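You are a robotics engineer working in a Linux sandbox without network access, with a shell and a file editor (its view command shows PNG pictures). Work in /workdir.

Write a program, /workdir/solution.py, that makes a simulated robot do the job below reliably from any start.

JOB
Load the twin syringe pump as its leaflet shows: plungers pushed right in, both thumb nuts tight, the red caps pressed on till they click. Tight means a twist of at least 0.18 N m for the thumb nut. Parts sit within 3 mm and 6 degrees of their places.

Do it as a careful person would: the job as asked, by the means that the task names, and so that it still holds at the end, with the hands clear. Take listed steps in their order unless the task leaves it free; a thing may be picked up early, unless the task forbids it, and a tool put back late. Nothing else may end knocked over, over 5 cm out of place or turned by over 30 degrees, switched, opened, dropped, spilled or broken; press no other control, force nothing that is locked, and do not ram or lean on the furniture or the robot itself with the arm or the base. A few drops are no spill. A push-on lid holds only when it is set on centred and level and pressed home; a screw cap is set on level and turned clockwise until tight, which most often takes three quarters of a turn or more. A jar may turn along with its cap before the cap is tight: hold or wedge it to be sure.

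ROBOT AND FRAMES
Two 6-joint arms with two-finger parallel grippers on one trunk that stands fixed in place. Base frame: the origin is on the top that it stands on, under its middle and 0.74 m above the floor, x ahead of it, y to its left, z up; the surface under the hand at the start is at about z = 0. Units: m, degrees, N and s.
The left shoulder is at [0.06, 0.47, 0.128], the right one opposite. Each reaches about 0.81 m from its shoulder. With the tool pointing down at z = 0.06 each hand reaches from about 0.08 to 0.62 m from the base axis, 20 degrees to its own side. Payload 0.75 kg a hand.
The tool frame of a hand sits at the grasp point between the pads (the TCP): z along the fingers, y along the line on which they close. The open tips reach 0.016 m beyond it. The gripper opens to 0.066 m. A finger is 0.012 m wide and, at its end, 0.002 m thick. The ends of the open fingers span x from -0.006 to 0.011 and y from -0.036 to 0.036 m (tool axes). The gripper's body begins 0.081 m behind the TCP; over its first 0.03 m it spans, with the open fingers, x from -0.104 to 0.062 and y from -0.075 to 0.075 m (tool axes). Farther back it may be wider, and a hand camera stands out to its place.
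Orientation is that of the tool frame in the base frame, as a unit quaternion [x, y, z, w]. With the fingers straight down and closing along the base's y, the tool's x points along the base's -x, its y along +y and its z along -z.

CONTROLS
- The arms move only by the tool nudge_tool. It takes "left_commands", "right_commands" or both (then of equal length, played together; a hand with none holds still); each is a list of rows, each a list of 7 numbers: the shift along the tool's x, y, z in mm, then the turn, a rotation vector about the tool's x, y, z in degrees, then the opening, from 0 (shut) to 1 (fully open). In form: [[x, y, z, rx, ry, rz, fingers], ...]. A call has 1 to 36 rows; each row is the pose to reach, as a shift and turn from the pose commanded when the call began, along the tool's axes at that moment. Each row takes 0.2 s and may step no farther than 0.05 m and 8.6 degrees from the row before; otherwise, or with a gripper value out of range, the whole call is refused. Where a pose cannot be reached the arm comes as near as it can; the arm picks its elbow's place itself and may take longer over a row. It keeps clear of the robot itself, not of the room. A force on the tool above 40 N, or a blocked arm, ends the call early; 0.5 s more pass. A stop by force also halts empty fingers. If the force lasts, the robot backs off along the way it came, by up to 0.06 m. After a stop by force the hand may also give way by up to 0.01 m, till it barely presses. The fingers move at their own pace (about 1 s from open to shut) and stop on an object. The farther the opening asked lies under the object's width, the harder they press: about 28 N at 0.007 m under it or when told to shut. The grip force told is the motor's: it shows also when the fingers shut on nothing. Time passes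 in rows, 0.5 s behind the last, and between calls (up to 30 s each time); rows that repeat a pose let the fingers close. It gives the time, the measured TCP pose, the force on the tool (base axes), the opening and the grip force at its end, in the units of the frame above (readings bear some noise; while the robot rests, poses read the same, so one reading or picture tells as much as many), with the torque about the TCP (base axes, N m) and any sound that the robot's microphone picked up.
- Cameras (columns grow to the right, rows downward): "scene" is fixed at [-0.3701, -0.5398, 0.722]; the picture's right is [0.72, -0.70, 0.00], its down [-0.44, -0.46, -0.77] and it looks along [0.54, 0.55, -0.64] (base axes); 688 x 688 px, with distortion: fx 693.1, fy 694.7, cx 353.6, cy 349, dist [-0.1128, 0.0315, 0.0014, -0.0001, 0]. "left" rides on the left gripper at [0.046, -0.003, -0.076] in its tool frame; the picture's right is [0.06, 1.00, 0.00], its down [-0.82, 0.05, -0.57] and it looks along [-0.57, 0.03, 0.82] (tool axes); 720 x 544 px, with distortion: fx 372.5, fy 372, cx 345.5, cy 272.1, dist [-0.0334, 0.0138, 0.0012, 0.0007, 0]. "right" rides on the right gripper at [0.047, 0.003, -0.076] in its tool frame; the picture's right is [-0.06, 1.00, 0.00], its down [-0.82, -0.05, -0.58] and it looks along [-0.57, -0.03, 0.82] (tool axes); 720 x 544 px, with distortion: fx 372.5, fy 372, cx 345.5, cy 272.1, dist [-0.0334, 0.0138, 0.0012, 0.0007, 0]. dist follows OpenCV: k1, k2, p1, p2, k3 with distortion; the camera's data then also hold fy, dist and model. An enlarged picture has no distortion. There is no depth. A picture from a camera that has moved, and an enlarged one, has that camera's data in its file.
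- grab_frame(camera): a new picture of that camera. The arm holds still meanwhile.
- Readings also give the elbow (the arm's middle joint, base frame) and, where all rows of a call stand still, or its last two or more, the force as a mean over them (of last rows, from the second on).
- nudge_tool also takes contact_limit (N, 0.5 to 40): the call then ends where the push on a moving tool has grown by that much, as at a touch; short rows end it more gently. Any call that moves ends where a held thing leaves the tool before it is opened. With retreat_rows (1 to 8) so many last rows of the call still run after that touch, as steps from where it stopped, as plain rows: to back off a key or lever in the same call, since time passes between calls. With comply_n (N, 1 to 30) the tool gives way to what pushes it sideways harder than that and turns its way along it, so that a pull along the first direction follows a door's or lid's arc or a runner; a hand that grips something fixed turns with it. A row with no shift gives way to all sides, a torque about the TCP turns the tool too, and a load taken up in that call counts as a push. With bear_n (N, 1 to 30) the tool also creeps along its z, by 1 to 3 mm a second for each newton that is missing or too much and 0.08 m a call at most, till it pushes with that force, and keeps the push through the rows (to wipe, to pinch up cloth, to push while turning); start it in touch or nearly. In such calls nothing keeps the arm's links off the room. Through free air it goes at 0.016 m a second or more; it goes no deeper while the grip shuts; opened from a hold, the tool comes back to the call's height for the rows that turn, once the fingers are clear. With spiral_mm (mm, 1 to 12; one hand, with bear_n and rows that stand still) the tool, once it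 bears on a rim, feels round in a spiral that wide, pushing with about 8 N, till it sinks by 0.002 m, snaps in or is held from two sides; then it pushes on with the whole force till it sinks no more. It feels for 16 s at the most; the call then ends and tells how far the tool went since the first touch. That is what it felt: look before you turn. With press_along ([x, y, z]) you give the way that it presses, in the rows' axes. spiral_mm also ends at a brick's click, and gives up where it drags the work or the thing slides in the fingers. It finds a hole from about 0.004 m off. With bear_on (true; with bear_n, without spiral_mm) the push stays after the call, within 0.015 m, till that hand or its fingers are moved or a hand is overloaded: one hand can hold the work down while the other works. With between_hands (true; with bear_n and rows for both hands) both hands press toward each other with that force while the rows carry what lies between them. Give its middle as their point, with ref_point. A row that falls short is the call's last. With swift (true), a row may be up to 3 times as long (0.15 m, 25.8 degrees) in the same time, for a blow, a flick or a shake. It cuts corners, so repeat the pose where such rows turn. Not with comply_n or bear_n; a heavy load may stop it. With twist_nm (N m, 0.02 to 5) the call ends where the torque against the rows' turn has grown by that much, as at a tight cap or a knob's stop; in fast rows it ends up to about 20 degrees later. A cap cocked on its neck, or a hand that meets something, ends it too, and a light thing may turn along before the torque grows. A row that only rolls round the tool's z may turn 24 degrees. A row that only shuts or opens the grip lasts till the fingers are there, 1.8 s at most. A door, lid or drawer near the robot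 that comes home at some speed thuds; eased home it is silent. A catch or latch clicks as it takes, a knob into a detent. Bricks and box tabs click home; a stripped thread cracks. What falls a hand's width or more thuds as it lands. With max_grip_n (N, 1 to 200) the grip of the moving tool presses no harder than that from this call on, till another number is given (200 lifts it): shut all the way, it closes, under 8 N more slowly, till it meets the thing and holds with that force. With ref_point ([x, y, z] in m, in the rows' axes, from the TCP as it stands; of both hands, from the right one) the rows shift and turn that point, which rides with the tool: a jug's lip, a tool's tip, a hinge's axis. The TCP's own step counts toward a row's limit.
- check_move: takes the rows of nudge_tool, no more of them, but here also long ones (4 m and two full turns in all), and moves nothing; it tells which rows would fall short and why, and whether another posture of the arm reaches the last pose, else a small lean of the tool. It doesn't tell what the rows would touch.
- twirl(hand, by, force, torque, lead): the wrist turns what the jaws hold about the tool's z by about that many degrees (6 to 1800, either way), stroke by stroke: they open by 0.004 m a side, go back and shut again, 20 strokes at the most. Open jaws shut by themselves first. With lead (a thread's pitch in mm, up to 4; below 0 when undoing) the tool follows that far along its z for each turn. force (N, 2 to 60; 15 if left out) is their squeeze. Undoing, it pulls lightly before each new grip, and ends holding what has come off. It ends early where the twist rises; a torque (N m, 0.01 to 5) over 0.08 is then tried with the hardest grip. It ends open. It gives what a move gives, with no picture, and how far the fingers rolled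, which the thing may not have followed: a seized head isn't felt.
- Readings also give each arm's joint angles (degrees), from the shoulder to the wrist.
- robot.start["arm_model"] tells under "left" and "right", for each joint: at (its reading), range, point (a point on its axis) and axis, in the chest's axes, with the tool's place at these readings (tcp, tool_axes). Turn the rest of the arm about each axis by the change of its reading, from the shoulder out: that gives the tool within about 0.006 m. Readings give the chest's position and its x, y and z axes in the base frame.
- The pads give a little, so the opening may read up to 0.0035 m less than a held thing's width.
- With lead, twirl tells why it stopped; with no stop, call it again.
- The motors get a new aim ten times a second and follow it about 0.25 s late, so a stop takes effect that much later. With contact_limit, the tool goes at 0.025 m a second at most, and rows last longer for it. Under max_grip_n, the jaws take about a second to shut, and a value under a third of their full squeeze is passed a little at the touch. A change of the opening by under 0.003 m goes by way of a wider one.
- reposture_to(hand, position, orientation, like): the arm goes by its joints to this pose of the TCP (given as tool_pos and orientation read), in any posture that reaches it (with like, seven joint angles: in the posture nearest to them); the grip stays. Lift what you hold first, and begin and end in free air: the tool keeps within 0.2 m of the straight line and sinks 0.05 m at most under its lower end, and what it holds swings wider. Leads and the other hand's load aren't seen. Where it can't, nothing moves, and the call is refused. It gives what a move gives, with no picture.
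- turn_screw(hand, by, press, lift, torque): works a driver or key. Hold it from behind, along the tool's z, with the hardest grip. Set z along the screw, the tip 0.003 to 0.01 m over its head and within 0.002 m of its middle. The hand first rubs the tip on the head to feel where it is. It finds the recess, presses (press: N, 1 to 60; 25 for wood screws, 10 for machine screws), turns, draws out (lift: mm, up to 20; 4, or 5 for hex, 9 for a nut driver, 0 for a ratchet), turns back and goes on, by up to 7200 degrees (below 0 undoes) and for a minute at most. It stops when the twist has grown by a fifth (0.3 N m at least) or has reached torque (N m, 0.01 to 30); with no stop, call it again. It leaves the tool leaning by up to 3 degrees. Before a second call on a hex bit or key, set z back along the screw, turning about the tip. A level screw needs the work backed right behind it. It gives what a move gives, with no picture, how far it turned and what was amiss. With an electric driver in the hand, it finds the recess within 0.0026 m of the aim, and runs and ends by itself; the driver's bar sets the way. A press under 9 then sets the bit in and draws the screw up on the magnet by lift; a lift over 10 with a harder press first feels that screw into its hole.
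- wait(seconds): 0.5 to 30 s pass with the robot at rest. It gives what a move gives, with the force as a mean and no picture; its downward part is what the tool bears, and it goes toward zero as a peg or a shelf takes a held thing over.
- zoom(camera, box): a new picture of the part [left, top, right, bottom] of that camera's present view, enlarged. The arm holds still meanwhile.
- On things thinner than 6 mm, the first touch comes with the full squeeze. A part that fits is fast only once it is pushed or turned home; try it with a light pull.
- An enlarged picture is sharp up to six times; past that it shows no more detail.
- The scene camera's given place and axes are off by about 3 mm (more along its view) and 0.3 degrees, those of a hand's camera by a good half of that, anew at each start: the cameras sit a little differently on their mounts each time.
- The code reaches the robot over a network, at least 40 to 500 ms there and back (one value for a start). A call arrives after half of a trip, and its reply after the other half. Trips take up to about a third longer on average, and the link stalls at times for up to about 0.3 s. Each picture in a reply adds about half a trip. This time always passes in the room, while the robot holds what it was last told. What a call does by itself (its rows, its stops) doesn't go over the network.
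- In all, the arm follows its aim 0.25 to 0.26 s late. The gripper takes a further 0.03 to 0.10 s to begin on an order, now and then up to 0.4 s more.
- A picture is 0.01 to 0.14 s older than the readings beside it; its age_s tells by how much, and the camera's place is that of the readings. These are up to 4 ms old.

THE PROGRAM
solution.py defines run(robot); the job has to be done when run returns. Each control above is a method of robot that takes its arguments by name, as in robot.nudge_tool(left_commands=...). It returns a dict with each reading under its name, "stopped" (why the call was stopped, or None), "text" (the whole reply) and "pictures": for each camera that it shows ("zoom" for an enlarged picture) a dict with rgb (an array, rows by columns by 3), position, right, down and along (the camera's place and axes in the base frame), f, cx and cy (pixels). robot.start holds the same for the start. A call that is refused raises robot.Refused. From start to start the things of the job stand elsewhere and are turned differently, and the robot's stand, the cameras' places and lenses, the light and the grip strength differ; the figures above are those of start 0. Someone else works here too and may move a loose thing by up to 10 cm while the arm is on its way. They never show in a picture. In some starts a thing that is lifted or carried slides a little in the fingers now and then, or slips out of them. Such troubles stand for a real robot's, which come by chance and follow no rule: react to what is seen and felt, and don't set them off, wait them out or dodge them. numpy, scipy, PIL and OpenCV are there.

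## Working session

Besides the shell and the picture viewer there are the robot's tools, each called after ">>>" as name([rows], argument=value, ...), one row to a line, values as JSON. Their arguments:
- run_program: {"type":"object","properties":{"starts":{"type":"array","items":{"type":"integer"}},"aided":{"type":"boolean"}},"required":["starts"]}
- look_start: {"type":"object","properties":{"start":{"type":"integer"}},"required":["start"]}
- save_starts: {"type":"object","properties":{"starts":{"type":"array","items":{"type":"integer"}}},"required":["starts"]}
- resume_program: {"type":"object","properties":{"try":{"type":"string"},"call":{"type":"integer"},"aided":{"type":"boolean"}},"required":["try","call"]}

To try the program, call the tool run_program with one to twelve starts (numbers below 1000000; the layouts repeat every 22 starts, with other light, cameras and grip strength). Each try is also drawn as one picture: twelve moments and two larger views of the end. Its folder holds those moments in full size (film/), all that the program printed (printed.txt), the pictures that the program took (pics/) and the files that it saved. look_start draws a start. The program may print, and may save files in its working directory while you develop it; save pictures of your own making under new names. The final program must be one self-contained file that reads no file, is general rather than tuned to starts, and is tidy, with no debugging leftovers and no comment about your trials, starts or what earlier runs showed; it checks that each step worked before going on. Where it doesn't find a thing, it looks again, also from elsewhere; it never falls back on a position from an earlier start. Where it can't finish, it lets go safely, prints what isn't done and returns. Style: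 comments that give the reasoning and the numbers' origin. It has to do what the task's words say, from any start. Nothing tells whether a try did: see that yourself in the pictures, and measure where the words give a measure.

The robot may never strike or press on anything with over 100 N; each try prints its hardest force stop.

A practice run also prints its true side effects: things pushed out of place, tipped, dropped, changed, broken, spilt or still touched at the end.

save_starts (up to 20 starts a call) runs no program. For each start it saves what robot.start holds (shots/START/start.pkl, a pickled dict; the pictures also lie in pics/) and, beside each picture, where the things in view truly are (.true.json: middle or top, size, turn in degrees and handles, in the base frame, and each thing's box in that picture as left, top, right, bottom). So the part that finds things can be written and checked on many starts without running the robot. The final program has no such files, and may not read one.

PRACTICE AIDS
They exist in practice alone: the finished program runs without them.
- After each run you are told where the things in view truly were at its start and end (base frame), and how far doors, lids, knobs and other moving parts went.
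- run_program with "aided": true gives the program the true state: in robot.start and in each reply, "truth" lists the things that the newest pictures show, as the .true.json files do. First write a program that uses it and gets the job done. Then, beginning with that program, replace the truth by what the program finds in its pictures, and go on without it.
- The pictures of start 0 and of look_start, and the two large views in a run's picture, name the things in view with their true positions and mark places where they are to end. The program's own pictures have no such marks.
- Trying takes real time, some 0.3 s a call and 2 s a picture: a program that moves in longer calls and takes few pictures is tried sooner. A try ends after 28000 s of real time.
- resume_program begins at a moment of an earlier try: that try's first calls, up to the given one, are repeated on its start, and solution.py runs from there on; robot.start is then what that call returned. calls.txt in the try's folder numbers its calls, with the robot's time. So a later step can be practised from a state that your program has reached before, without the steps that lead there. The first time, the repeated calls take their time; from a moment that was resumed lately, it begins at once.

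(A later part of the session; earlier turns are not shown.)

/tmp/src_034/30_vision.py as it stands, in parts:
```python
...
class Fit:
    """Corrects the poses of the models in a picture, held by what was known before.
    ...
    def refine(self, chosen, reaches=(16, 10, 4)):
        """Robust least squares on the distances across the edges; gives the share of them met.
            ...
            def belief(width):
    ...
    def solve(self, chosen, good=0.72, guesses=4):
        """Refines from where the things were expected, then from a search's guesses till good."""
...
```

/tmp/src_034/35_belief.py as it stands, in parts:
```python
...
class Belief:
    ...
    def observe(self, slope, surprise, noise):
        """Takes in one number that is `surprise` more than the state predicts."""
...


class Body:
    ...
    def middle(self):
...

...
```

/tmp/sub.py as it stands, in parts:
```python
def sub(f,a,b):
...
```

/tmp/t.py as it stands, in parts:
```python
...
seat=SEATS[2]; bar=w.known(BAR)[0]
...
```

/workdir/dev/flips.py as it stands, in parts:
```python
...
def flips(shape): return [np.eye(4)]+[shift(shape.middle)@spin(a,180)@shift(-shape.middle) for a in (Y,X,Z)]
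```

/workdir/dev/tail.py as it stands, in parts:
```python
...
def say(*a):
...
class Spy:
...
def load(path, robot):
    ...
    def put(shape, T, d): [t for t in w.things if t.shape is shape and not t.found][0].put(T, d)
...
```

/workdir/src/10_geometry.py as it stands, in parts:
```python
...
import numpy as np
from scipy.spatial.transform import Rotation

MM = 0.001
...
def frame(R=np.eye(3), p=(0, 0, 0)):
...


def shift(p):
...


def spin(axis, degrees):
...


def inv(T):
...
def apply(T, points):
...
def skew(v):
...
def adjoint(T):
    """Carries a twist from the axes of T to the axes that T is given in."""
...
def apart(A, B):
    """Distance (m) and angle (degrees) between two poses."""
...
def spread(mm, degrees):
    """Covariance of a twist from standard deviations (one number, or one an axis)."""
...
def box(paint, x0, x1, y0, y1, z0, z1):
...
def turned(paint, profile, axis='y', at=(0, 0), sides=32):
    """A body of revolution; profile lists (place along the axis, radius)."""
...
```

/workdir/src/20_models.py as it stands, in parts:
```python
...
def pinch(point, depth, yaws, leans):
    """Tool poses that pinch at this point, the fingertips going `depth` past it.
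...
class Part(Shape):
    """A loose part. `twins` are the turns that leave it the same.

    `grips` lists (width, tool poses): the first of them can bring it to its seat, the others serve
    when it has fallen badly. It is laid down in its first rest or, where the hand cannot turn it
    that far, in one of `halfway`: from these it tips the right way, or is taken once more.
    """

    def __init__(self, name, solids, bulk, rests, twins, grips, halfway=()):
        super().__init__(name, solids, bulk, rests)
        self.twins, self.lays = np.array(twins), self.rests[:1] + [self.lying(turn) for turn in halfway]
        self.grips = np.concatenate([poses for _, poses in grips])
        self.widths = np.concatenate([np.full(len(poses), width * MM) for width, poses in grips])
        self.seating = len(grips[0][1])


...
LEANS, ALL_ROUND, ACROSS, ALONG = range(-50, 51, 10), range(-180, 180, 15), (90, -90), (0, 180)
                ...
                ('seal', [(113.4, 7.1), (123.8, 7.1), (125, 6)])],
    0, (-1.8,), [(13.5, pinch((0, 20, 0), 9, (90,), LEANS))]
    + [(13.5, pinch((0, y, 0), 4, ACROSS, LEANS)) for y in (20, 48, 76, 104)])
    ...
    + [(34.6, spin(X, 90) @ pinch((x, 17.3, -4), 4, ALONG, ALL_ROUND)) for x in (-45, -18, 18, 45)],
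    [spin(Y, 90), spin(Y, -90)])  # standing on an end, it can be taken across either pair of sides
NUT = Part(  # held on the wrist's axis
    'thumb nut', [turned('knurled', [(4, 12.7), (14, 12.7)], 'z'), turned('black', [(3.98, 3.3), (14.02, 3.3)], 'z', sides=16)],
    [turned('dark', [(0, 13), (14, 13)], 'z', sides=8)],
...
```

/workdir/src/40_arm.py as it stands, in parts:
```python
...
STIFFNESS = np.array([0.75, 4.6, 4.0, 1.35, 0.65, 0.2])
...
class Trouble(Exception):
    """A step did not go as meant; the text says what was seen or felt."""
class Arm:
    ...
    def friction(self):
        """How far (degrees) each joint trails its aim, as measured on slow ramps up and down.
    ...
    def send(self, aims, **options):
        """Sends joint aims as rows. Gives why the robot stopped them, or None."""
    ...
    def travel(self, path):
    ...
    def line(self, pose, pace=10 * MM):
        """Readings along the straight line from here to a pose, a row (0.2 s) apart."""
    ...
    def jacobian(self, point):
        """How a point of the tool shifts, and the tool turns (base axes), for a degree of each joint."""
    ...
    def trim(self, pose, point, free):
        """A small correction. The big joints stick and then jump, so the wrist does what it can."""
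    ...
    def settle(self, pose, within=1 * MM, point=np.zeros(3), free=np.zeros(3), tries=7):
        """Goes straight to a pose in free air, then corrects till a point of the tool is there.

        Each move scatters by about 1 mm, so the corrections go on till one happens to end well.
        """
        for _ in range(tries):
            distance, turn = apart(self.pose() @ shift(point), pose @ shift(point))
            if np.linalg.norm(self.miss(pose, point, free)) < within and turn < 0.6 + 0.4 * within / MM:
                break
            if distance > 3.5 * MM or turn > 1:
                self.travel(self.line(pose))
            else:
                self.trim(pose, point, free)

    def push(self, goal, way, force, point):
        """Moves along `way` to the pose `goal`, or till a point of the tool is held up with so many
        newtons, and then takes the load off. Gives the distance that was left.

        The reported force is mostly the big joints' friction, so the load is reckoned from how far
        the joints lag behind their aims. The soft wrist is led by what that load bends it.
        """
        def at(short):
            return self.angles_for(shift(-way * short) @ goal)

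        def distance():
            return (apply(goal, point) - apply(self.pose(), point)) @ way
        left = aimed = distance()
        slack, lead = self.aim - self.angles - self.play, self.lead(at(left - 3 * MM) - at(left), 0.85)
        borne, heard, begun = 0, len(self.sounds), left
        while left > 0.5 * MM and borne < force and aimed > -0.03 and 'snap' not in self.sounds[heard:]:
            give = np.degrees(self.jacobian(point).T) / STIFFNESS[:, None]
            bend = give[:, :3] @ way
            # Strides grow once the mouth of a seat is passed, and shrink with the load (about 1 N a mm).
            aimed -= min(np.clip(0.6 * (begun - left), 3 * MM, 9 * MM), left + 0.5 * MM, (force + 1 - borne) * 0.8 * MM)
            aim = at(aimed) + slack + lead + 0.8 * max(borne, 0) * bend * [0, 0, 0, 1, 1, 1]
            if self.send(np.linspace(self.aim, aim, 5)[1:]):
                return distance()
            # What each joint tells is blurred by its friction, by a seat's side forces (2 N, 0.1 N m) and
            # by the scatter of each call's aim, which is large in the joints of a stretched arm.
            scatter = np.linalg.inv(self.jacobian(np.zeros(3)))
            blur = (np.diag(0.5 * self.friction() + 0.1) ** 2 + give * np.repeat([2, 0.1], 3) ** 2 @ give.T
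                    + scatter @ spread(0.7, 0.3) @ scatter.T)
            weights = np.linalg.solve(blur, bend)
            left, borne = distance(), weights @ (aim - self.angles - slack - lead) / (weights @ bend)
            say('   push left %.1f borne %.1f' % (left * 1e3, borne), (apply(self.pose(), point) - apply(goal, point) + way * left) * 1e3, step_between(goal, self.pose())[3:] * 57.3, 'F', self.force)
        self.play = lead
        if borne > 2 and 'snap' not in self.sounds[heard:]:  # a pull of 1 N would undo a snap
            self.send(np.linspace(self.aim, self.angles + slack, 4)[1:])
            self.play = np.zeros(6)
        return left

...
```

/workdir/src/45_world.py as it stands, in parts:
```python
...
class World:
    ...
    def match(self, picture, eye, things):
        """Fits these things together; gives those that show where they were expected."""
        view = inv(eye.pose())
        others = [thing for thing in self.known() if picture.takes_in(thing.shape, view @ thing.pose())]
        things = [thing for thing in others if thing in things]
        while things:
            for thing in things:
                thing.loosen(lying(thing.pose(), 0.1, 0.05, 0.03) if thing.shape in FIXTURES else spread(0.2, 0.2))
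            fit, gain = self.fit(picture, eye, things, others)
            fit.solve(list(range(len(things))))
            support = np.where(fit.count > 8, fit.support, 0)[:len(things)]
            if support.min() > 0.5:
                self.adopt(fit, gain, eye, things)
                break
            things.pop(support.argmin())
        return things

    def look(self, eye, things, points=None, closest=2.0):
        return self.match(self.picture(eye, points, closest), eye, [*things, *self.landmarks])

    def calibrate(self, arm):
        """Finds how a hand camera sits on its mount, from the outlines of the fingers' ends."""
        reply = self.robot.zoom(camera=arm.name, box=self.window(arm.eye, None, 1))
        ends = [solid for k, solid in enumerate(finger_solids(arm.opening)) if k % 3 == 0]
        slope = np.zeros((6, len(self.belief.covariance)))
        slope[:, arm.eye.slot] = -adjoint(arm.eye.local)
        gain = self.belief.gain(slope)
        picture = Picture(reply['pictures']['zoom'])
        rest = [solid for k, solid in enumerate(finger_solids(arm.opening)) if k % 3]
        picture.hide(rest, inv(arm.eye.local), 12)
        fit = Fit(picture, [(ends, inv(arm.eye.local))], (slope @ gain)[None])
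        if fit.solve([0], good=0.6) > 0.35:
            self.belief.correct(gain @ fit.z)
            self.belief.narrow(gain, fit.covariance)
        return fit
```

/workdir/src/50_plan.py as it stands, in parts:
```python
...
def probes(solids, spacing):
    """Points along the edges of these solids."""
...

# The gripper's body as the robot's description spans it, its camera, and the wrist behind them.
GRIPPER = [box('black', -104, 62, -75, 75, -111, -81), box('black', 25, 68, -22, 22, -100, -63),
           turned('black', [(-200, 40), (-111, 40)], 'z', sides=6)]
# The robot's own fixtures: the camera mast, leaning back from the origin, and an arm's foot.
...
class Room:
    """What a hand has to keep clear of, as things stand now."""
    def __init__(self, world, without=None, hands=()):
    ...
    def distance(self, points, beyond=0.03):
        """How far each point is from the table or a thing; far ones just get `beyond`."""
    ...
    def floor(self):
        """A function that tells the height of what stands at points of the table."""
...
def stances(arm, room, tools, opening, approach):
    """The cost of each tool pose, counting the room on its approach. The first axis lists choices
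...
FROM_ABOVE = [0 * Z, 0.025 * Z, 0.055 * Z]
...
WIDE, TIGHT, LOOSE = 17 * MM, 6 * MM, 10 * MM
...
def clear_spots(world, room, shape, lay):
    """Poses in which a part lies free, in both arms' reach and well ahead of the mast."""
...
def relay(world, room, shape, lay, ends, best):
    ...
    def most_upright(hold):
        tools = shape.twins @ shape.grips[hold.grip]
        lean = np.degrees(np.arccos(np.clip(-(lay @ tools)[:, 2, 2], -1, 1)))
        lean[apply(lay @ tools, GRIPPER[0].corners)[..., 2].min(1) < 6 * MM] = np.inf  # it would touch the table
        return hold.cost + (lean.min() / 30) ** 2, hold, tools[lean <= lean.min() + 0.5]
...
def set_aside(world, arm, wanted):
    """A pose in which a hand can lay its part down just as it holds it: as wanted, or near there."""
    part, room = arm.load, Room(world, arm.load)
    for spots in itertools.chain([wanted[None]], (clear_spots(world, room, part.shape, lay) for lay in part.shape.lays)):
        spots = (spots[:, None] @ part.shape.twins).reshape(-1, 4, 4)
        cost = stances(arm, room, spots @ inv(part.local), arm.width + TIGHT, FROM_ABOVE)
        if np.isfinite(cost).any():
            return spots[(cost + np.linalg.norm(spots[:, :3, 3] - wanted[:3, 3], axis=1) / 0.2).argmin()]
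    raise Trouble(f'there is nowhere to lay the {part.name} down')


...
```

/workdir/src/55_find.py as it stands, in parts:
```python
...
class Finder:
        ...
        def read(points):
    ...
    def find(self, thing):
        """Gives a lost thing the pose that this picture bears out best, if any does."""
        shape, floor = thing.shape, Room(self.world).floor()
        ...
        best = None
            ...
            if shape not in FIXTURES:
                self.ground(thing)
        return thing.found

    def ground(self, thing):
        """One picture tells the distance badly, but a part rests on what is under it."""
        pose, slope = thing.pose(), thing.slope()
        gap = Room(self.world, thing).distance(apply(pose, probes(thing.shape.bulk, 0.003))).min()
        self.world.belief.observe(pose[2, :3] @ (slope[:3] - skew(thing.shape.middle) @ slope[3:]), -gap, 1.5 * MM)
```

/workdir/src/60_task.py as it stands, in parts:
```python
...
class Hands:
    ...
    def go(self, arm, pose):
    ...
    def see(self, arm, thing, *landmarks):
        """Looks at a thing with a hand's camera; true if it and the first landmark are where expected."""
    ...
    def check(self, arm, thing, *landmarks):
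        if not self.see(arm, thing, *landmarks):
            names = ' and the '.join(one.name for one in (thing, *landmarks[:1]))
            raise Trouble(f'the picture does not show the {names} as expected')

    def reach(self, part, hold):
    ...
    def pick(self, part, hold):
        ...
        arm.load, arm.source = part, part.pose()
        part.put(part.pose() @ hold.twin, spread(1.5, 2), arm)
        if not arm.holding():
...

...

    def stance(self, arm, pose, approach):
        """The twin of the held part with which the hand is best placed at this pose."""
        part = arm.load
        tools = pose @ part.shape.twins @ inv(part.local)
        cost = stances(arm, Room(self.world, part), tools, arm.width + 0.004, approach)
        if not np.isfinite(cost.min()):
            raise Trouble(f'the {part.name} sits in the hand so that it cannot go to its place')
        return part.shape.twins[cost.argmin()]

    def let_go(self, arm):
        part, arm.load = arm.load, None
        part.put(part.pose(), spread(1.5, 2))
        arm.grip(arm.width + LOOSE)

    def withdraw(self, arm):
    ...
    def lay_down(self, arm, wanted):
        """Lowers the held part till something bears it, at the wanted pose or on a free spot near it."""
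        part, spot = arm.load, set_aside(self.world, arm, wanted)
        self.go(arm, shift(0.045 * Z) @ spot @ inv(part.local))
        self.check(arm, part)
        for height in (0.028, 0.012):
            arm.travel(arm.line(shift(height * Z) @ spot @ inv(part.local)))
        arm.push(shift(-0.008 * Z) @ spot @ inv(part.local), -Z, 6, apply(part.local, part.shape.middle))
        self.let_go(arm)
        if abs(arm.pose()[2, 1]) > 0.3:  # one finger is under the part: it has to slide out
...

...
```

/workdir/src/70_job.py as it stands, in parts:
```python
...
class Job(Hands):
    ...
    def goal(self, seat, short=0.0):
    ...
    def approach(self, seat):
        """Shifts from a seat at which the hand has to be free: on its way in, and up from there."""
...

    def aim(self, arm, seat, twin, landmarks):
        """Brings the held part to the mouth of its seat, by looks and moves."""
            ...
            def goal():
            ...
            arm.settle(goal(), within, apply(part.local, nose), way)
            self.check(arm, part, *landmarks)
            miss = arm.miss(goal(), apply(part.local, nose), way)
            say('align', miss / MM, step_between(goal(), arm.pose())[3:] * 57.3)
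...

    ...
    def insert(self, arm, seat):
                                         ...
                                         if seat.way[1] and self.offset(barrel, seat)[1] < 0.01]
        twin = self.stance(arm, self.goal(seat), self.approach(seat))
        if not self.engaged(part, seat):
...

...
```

View /tmp/a.png

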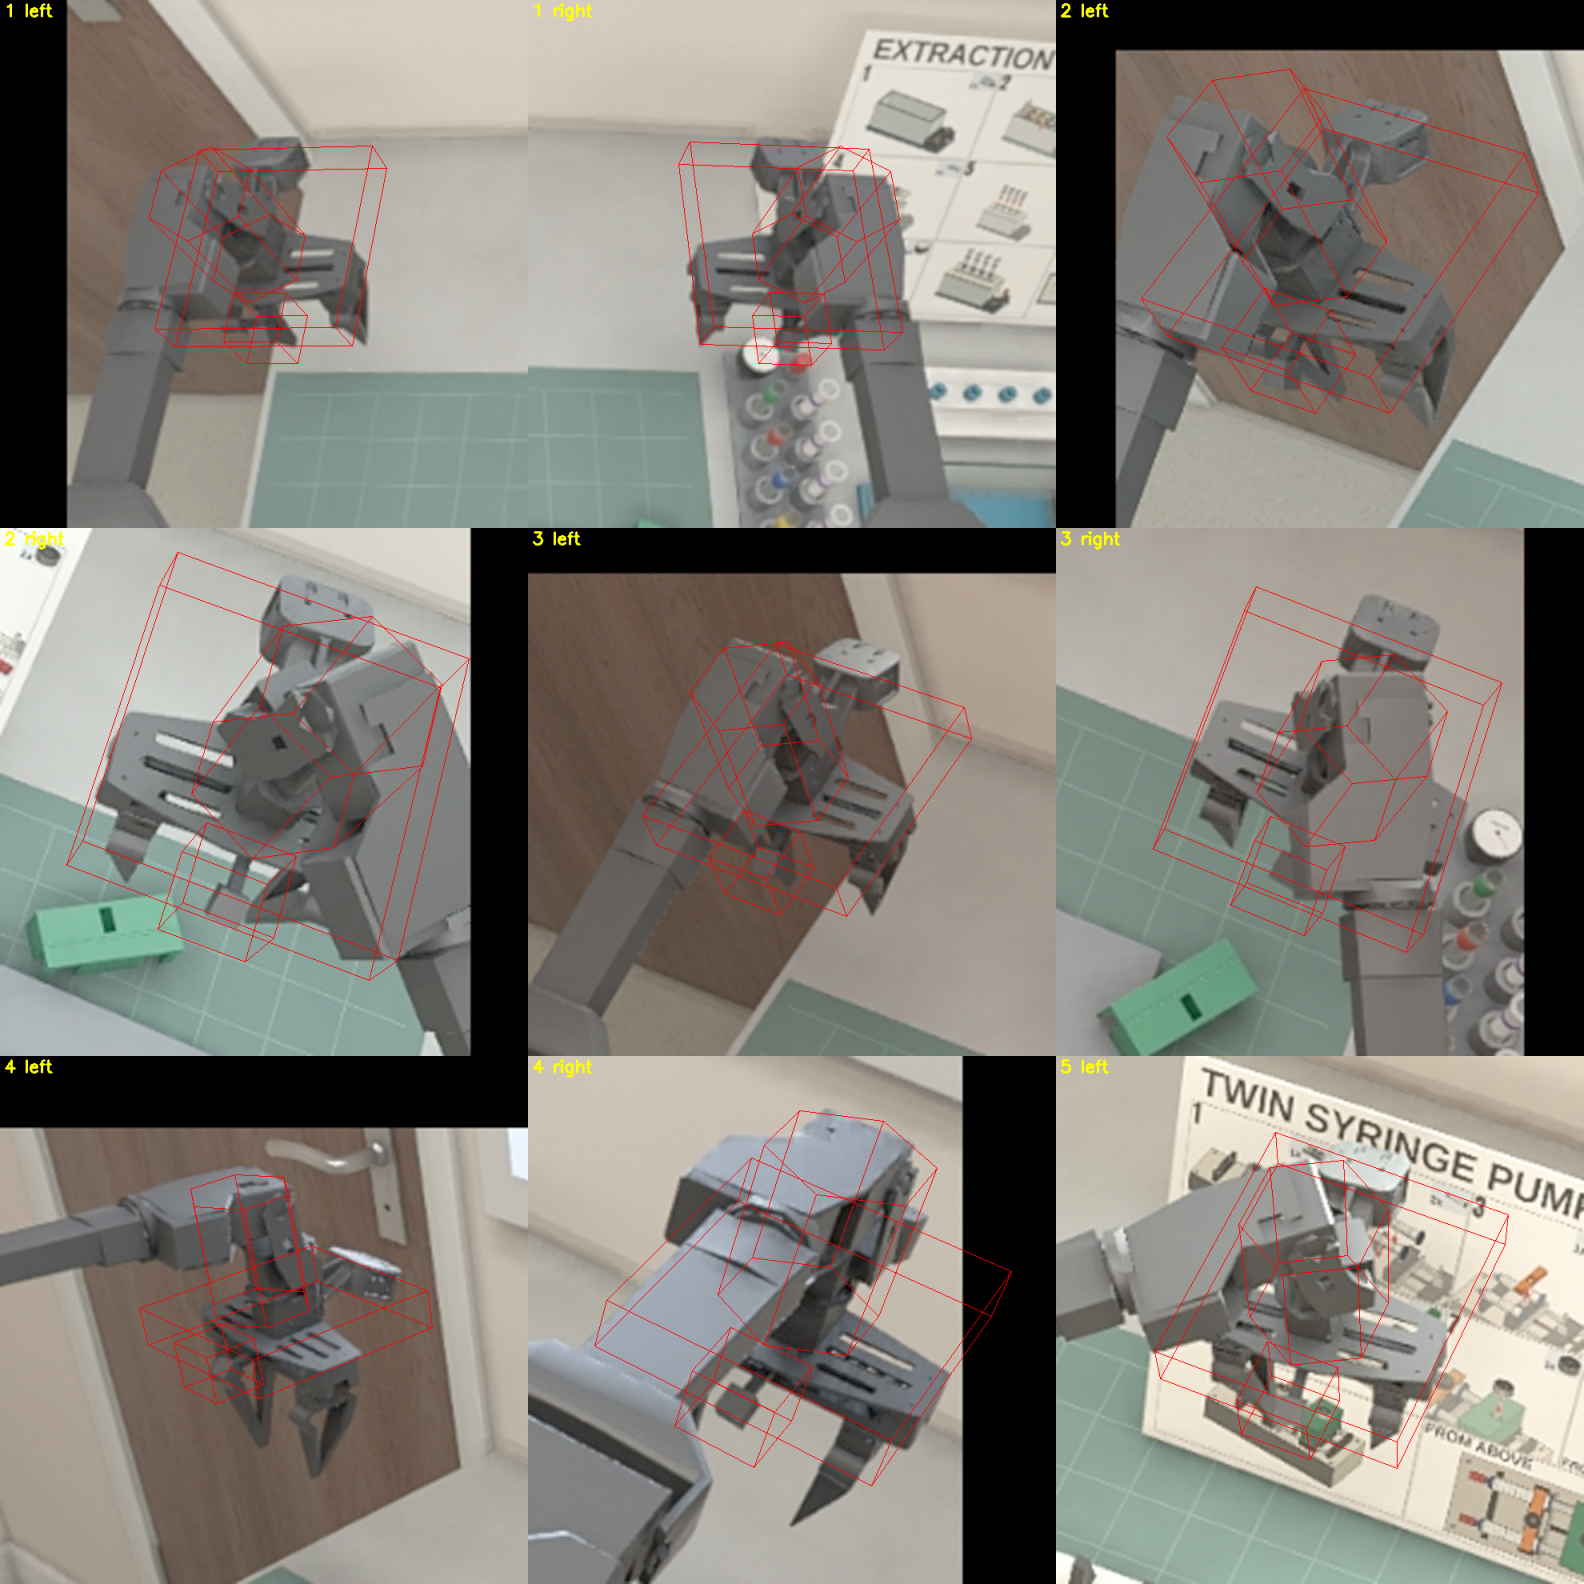

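```bash
cd /workdir && cp -r src /tmp/src_035 && cat > /tmp/e.py <<'E'
exec(open('/workdir/dev/sub.py').read())
sub('src/10_geometry.py',"from scipy.spatial","from scipy.optimize import linprog\nfrom scipy.spatial")
# hand model
sub('src/50_plan.py',"""# The gripper's body as the robot's description spans it, its camera, and the wrist behind them.
GRIPPER = [box('black', -104, 62, -75, 75, -111, -81), box('black', 25, 68, -22, 22, -100, -63),
           turned('black', [(-200, 40), (-111, 40)], 'z', sides=6)]""","""# The gripper's body is a cross: the fingers' rail, the camera, a housing opposite, the wrist behind.
GRIPPER = [box('black', -42, 42, -77, 77, -111, -75), box('black', 25, 68, -22, 22, -105, -63),
           box('black', -108, -30, -32, 32, -150, -85), turned('black', [(-200, 40), (-111, 40)], 'z', sides=6)]""")
sub('src/50_plan.py',"apply(lay @ tools, GRIPPER[0].corners)[..., 2].min(1) < 6 * MM","apply(lay @ tools, probes(GRIPPER, 1))[..., 2].min(1) < 6 * MM")
sub('src/50_plan.py','''    """A pose in which a hand can lay its part down just as it holds it: as wanted, or near there."""
    part, room = arm.load, Room(world, arm.load)
    for spots in itertools.chain([wanted[None]], (clear_spots(world, room, part.shape, lay) for lay in part.shape.lays)):
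        spots = (spots[:, None] @ part.shape.twins).reshape(-1, 4, 4)
        cost = stances(arm, room, spots @ inv(part.local), arm.width + TIGHT, FROM_ABOVE)
        if np.isfinite(cost).any():
            return spots[(cost + np.linalg.norm(spots[:, :3, 3] - wanted[:3, 3], axis=1) / 0.2).argmin()]
''','''    """A tool pose at which a hand can lay its part down: as wanted, or else near there.

    A part that has pivoted far in the fingers goes down aslant, and drops level when let go.
    """
    part, shape, room = arm.load, arm.load.shape, Room(world, arm.load)
    places = itertools.chain([wanted[None]], (clear_spots(world, room, shape, lay) for lay in shape.lays))
    for spots in places:
        spots, choices = (spots[:, None] @ shape.twins).reshape(-1, 4, 4), []
        for slant in (0, 15, -15, 30, -30, 50, -50) if len(spots) else ():
            tools = spots @ inv(part.local) @ spin(Y, slant)
            lowest = [apply(poses, shape.corners)[..., 2].min(1) for poses in (spots, tools @ part.local)]
            tools[:, 2, 3] += lowest[0] - lowest[1]
            cost = stances(arm, room, tools, arm.width + LOOSE, FROM_ABOVE) + (slant / 12) ** 2
            cost += np.linalg.norm(spots[:, :3, 3] - wanted[:3, 3], axis=1) / 0.2
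            choices.append((cost.min(), tools[cost.argmin()]))
            cost, tool = min(choices, key=lambda choice: choice[0])
            if cost < 3:
                break
        if choices and np.isfinite(cost):
            return tool
''')
sub('src/60_task.py','''        part, spot = arm.load, set_aside(self.world, arm, wanted)
        self.go(arm, shift(0.045 * Z) @ spot @ inv(part.local))
        self.check(arm, part)
        for height in (0.028, 0.012):
            arm.travel(arm.line(shift(height * Z) @ spot @ inv(part.local)))
        arm.push(shift(-0.008 * Z) @ spot @ inv(part.local), -Z, 6, apply(part.local, part.shape.middle))
''','''        part = arm.load
        for _ in range(3):
            tool, held = set_aside(self.world, arm, wanted), part.local
            self.go(arm, shift(0.045 * Z) @ tool)
            self.check(arm, part)
            if apart(held, part.local)[1] < 4:  # else it has pivoted on the way
                break
        tool = tool @ held @ inv(part.local)
        for height in (0.028, 0.012):
            arm.travel(arm.line(shift(height * Z) @ tool))
        arm.push(shift(-0.008 * Z) @ tool, -Z, 6, apply(part.local, part.shape.middle))
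''')
# load estimate shared by push and settle
sub('src/40_arm.py','''        for _ in range(tries):
            distance, turn''','''        slack = self.aim - self.angles - self.play
        for _ in range(tries):
            distance, turn''')
sub('src/40_arm.py','''                self.trim(pose, point, free)

    def push(self, goal, way, force, point):
        """Moves along `way` to the pose `goal`, or till a point of the tool is held up with so many
        newtons, and then takes the load off. Gives the distance that was left.

        The reported force is mostly the big joints' friction, so the load is reckoned from how far
        the joints lag behind their aims. The soft wrist is led by what that load bends it.
        """
''','''                self.trim(pose, point, free)
            if self.borne(-Z, point, slack + self.play) > 8:  # it stands on something: this is as low as it gets
                say('   settle stands on something', self.miss(pose, point, free) * 1e3, self.force)
                self.relieve(slack)
                break

    def give(self, point):
        """The degrees by which each joint yields to a newton, or a newton metre, at a point of the tool."""
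        return np.degrees(self.jacobian(point).T) / STIFFNESS[:, None]

    def borne(self, way, point, free_lag):
        """The force (N) that holds a point of the tool up along `way`.

        The reported force is mostly the big joints' friction (up to 20 N upward), so the load is
        reckoned from how much more the joints lag behind their aims than they do in free air.
        """
        # What each joint tells is blurred by its friction, by a seat's side forces (2 N, 0.1 N m) and
        # by the scatter of each call's aim, which is large in the joints of a stretched arm.
        give, scatter = self.give(point), np.linalg.inv(self.jacobian(np.zeros(3)))
        blur = (np.diag(0.5 * self.friction() + 0.1) ** 2 + give * np.repeat([2, 0.1], 3) ** 2 @ give.T
                + scatter @ spread(0.7, 0.3) @ scatter.T)
        bend = give[:, :3] @ way
        weights = np.linalg.solve(blur, bend)
        return max(weights @ (self.aim - self.angles - free_lag) / (weights @ bend), self.force[2] - 20)

    def relieve(self, slack):
        self.send(np.linspace(self.aim, self.angles + slack, 4)[1:])
        self.play = np.zeros(6)

    def push(self, goal, way, force, point):
        """Moves along `way` to the pose `goal`, or till a point of the tool is held up with so many
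        newtons, and then takes the load off. Gives the distance that was left."""
''')
sub('src/40_arm.py','''            give = np.degrees(self.jacobian(point).T) / STIFFNESS[:, None]
            bend = give[:, :3] @ way
            # Strides''','''            # Strides''')
sub('src/40_arm.py','''            aim = at(aimed) + slack + lead + 0.8 * max(borne, 0) * bend * [0, 0, 0, 1, 1, 1]
''','''            # The soft wrist is led by what the load bends it.
            aim = at(aimed) + slack + lead + 0.8 * max(borne, 0) * (self.give(point)[:, :3] @ way) * [0, 0, 0, 1, 1, 1]
''')
sub('src/40_arm.py','''            # What each joint tells is blurred by its friction, by a seat's side forces (2 N, 0.1 N m) and
            # by the scatter of each call's aim, which is large in the joints of a stretched arm.
            scatter = np.linalg.inv(self.jacobian(np.zeros(3)))
            blur = (np.diag(0.5 * self.friction() + 0.1) ** 2 + give * np.repeat([2, 0.1], 3) ** 2 @ give.T
                    + scatter @ spread(0.7, 0.3) @ scatter.T)
            weights = np.linalg.solve(blur, bend)
            left, borne = distance(), weights @ (aim - self.angles - slack - lead) / (weights @ bend)
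''','''            left, borne = distance(), self.borne(way, point, slack + lead)
''')
sub('src/40_arm.py','''            self.send(np.linspace(self.aim, self.angles + slack, 4)[1:])
            self.play = np.zeros(6)
        return left''','''            self.relieve(slack)
        return left''')
# ground + flips
sub('src/55_find.py','''                self.ground(thing)
        return thing.found

    def ground(self, thing):
        """One picture tells the distance badly, but a part rests on what is under it."""
        pose, slope = thing.pose(), thing.slope()
        gap = Room(self.world, thing).distance(apply(pose, probes(thing.shape.bulk, 0.003))).min()
        self.world.belief.observe(pose[2, :3] @ (slope[:3] - skew(thing.shape.middle) @ slope[3:]), -gap, 1.5 * MM)''','''                self.world.ground(thing)
        return thing.found''')
sub('src/45_world.py','''            things.pop(support.argmin())
        return things
''','''            things.pop(support.argmin())
        for part in (thing for thing in things if thing.shape not in FIXTURES and thing.parent is not self.pump):
            self.turn_over(picture, view, part, others)
            if part.parent is None and apply(part.pose(), part.shape.corners)[:, 2].min() < 0.045:  # not on the pump
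                self.ground(part)
        return things

    def turn_over(self, picture, eye, part, others):
        """Where a part has the same outline either way up, the edges within it tell which way it is."""
        def merit(flip):
            bodies = [part] + [other for other in others if other is not part]
            fit = Fit(picture, [(body.shape.solids, inv(eye.pose()) @ body.pose() @ (flip if body is part else np.eye(4)))
                                for body in bodies],
                      np.array([np.sqrt(spread(1.5, 1.5)) * (body is part) for body in bodies]))
            fit.refine([0], (10, 4))
            return fit.count[0] * (fit.support[0] - 0.7 * (1 - fit.support[0]))  # edges met, less those missed
        if part.shape.flips:
            merits = [merit(np.eye(4)) + 7] + [merit(flip) for flip in part.shape.flips]
            say('   flips', part.name, np.array(merits))
            if np.argmax(merits):
                part.put(part.pose() @ part.shape.flips[np.argmax(merits) - 1], spread(1.5, 2), part.parent)

    def ground(self, part):
        """Pictures tell distance and tilt badly, but a part lies as low as what is under it allows."""
        def slope():
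            return np.kron(np.eye(2), part.pose()[:3, :3]) @ adjoint(shift(-part.shape.middle)) @ part.slope()
        room, points = Room(self, part), apply(part.pose(), probes(part.shape.solids, 0.004))
        x, y, _ = (points - part.middle()).T
        tilt = linprog([1, 0, 0], np.c_[-np.ones(len(x)), -y, x], points[:, 2] - room.floor()(points),
                       bounds=[(None, None), (-1, 1), (-1, 1)]).x[1:]
        if np.hypot(*tilt) < np.radians(15):  # more means that an edge under it is not known well enough
            for row, turn in zip(slope()[3:], tilt):
                self.belief.observe(row, turn, np.radians(1))
        gap = room.distance(apply(part.pose(), probes(part.shape.bulk, 0.003))).min()
        say('   ground', part.name, np.degrees(tilt), '%.1f' % (gap * 1e3))
        self.belief.observe(slope()[2], -gap, 1.5 * MM)
''')
sub('src/45_world.py',"self.turn_over(picture, view, part, others)","self.turn_over(picture, eye, part, others)")
sub('src/20_models.py','''    def __init__(self, name, solids, bulk, rests, twins, grips, halfway=()):
        super().__init__(name, solids, bulk, rests)
''','''    def __init__(self, name, solids, bulk, rests, twins, grips, halfway=(), flips=()):
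        super().__init__(name, solids, bulk, rests)
        self.flips = [shift(self.middle) @ spin(axis, 180) @ shift(-self.middle) for axis in flips]
''')
sub('src/20_models.py','''`twins` are the turns that leave it the same.''','''`twins` are the turns that leave it the same, `flips` leave only its outline so.''')
sub('src/20_models.py',"[spin(Y, 90), spin(Y, -90)])  # standing on an end, it can be taken across either pair of sides","[spin(Y, 90), spin(Y, -90)], (X, Y, Z))  # standing on an end, it can be taken across either pair of sides")
sub('src/20_models.py',"pinch((0, 20, 0), 9, (90,), LEANS))]","pinch((0, 20, 0), 9, (90,), LEANS[4:]))]")
sub('src/20_models.py',"[turned('knurled', [(4, 12.7), (14, 12.7)], 'z'), turned('black', [(3.98, 3.3), (14.02, 3.3)], 'z', sides=16)]",
 "[turned('knurled', [(4, 12.7), (14, 12.7)], 'z'), turned('dark', [(0, 7), (4, 7)], 'z'),\n                  turned('black', [(-.02, 3.3), (14.02, 3.3)], 'z', sides=16)]")
sub('src/60_task.py','''        if not self.see(arm, thing, *landmarks):
            names = ' and the '.join(one.name for one in (thing, *landmarks[:1]))
            raise Trouble(f'the picture does not show the {names} as expected')
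''','''        expected = thing.pose()
        if not self.see(arm, thing, *landmarks):
            names = ' and the '.join(one.name for one in (thing, *landmarks[:1]))
            raise Trouble(f'the picture does not show the {names} as expected')
        if apart(expected, thing.pose())[1] > 120:
            raise Trouble(f'the {thing.name} is the other way round than it seemed')
''')
sub('src/60_task.py',"part.put(part.pose() @ hold.twin, spread(1.5, 2), arm)","""# As the pads shut they may turn it and it may pivot on them, but it hardly rolls between them.
        own = adjoint(frame((inv(part.pose() @ hold.twin) @ arm.pose())[:3, :3]))
        part.put(part.pose() @ hold.twin, own @ spread(1.5, [0.8, 2, 2]) @ own.T, arm)""")
# aim: tolerate a poor look, re-validate the stance
sub('src/70_job.py','''            self.check(arm, part, *landmarks)
            miss = arm.miss''','''            # The fingers hide much of the pump: one poor picture of it is no reason to give up.
            if not self.see(arm, part, *landmarks) and extra < 20:
                self.check(arm, part, *landmarks)
            self.stance(arm, seat, [twin])
            miss = arm.miss''')
sub('src/60_task.py','''    def stance(self, arm, pose, approach):
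        """The twin of the held part with which the hand is best placed at this pose."""
        part = arm.load
        tools = pose @ part.shape.twins @ inv(part.local)
        cost = stances(arm, Room(self.world, part), tools, arm.width + 0.004, approach)
        if not np.isfinite(cost.min()):
            raise Trouble(f'the {part.name} sits in the hand so that it cannot go to its place')
        return part.shape.twins[cost.argmin()]

''','')
sub('src/70_job.py','''    def aim(self, arm, seat, twin, landmarks):''','''    def stance(self, arm, seat, twins):
        """The twin of the held part with which the hand is best placed at the seat."""
        part = arm.load
        tools = self.goal(seat) @ twins @ inv(part.local)
        cost = stances(arm, Room(self.world, part), tools, arm.width + 0.002, self.approach(seat))
        if not np.isfinite(cost.min()):
            raise Trouble(f'the {part.name} sits in the hand so that it cannot go to its place')
        return twins[cost.argmin()]

    def aim(self, arm, seat, twin, landmarks):''')
sub('src/70_job.py',"twin = self.stance(arm, self.goal(seat), self.approach(seat))","twin = self.stance(arm, seat, part.shape.twins)")
E
python /tmp/e.py && sed -n '/def aim/,/def drive/p' src/70_job.py && time python /tmp/t.py 2>&1 | tail -50
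```

```text
    def aim(self, arm, seat, twin, landmarks):
        """Brings the held part to the mouth of its seat, by looks and moves."""
        part, nose = arm.load, apply(inv(twin), seat.nose)
        way = self.goal(seat)[:3, :3] @ seat.way
        # A run-up in one direction takes the play out of the joints.
        for extra, within in [(20, 5 * MM), (9, 3 * MM)] + [(0, 0.85 * seat.fit)] * 5:
            def goal():
                return self.goal(seat, seat.gap + extra * MM) @ twin @ inv(part.local)
            arm.settle(goal(), within, apply(part.local, nose), way)
            # The fingers hide much of the pump: one poor picture of it is no reason to give up.
            if not self.see(arm, part, *landmarks) and extra < 20:
                self.check(arm, part, *landmarks)
            self.stance(arm, seat, [twin])
            miss = arm.miss(goal(), apply(part.local, nose), way)
            say('align', miss / MM, step_between(goal(), arm.pose())[3:] * 57.3)
            if not extra and np.linalg.norm(miss) < seat.fit and apart(goal(), arm.pose())[1] < 1.5:
                return

    def drive(self, arm, seat, twin, landmarks):
plan clamp bar cost 4.9 right grip 4 gape 0.017 lay [0] [295. -40.   0.]
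3.0s
plan thumb nut cost 3.3 right grip 0 gape 0.017 lay [0] [310.  -0.   0.]
0.6s
plan plunger cost 1.4 right grip 2 gape 0.017 lay [0] False
0.3s
plan yoke cost 1.2 right grip 15 gape 0.017 lay [0] False
0.2s
plan thumb nut cost 0.9 right grip 0 gape 0.017 lay [0] False
0.2s
plan cap cost 4.1 right grip 5 gape 0.017 lay [0] [310. -11.   6.]
2.4s
None 0.8102173805236816
plan clamp bar cost 4.6 right grip 5 gape 0.017 lay [0] [310.  -0.   0.]
   rest 0 True 3.8s
   rest 1 False 12.3s
plan thumb nut cost 3.3 right grip 0 gape 0.017 lay [0] [310.  -0.   0.]
   rest 0 True 0.8s
plan thumb nut cost 4.4 right grip 17 gape 0.006 lay [1] [322.5  -4.3   9.2]
   rest 1 True 0.9s
plan thumb nut cost 7.5 right grip 22 gape 0.006 lay [2] [268.4  -6.   15.2]
   rest 2 True 3.2s
plan yoke cost 1.1 right grip 6 gape 0.017 lay [0] False
   rest 0 True 0.2s
plan yoke cost 10.5 right grip 96 gape 0.006 lay [1] [303.  -37.3  52. ]
   rest 1 True 3.2s
plan yoke cost 10.2 right grip 288 gape 0.006 lay [1] [312.3 -92.   52. ]
   rest 2 True 2.2s
plan yoke cost 9.8 right grip 276 gape 0.006 lay [1] [ 277.7 -108.    52. ]
   rest 3 True 2.5s
plan yoke cost 5.2 right grip 9 gape 0.017 lay [0] False
   rest 4 True 1.3s
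plan yoke cost 3.0 right grip 76 gape 0.006 lay [2] [325.6  -9.   52. ]
   rest 5 True 6.8s
plan cap cost 3.9 right grip 5 gape 0.017 lay [0] [310. -11.   6.]
   rest 0 True 2.5s
plan cap cost 12.2 right grip 2 gape 0.017 lay [0] [ 135.5 -129.5   15.7]
   rest 1 True 11.0s
plan cap cost 11.7 right grip 41 gape 0.006 lay [0] [141.  -60.   15.7]
   rest 2 True 26.5s
real	1m26.508s
user	1m25.401s
sys	0m0.704s
```

```bash
cd /workdir && wc -l src/*.py dev/*.py && cat build.sh
```

```text
   161 src/10_geometry.py
   173 src/20_models.py
   283 src/30_vision.py
    86 src/35_belief.py
   290 src/40_arm.py
   131 src/45_world.py
   289 src/50_plan.py
   160 src/55_find.py
   236 src/60_task.py
   238 src/70_job.py
    44 dev/ba.py
    42 dev/faces.py
    12 dev/flips.py
   137 dev/geometry_old.py
     9 dev/j.py
    63 dev/kin.py
    29 dev/lib.py
    15 dev/lib0.py
    11 dev/m.py
    60 dev/models_dev.py
     6 dev/off.py
    14 dev/plot.py
    14 dev/r.py
    14 dev/sheet.py
     3 dev/sub.py
    15 dev/sv.py
    19 dev/t_find.py
    95 dev/tail.py
     9 dev/v.py
   303 dev/vision_old.py
     7 dev/x1.py
    26 dev/x2.py
     9 dev/x3.py
    13 dev/x4.py
    14 dev/z.py
  3030 total
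#!/bin/bash
# ./build.sh            -> final solution.py ;  ./build.sh x.py -> dev build with tail + experiment
cd /workdir
python - "$@" <<'PY'
import sys,glob
parts=[open(f).read().strip('\n') for f in sorted(glob.glob('src/[0-9]*.py'))]
if len(sys.argv)>1: parts+=[open('dev/tail.py').read()]+[open(f).read() for f in sys.argv[1:]]
s='\n\n\n'.join(parts)+'\n'; compile(s,'solution.py','exec'); open('solution.py','w').write(s)
PY
```

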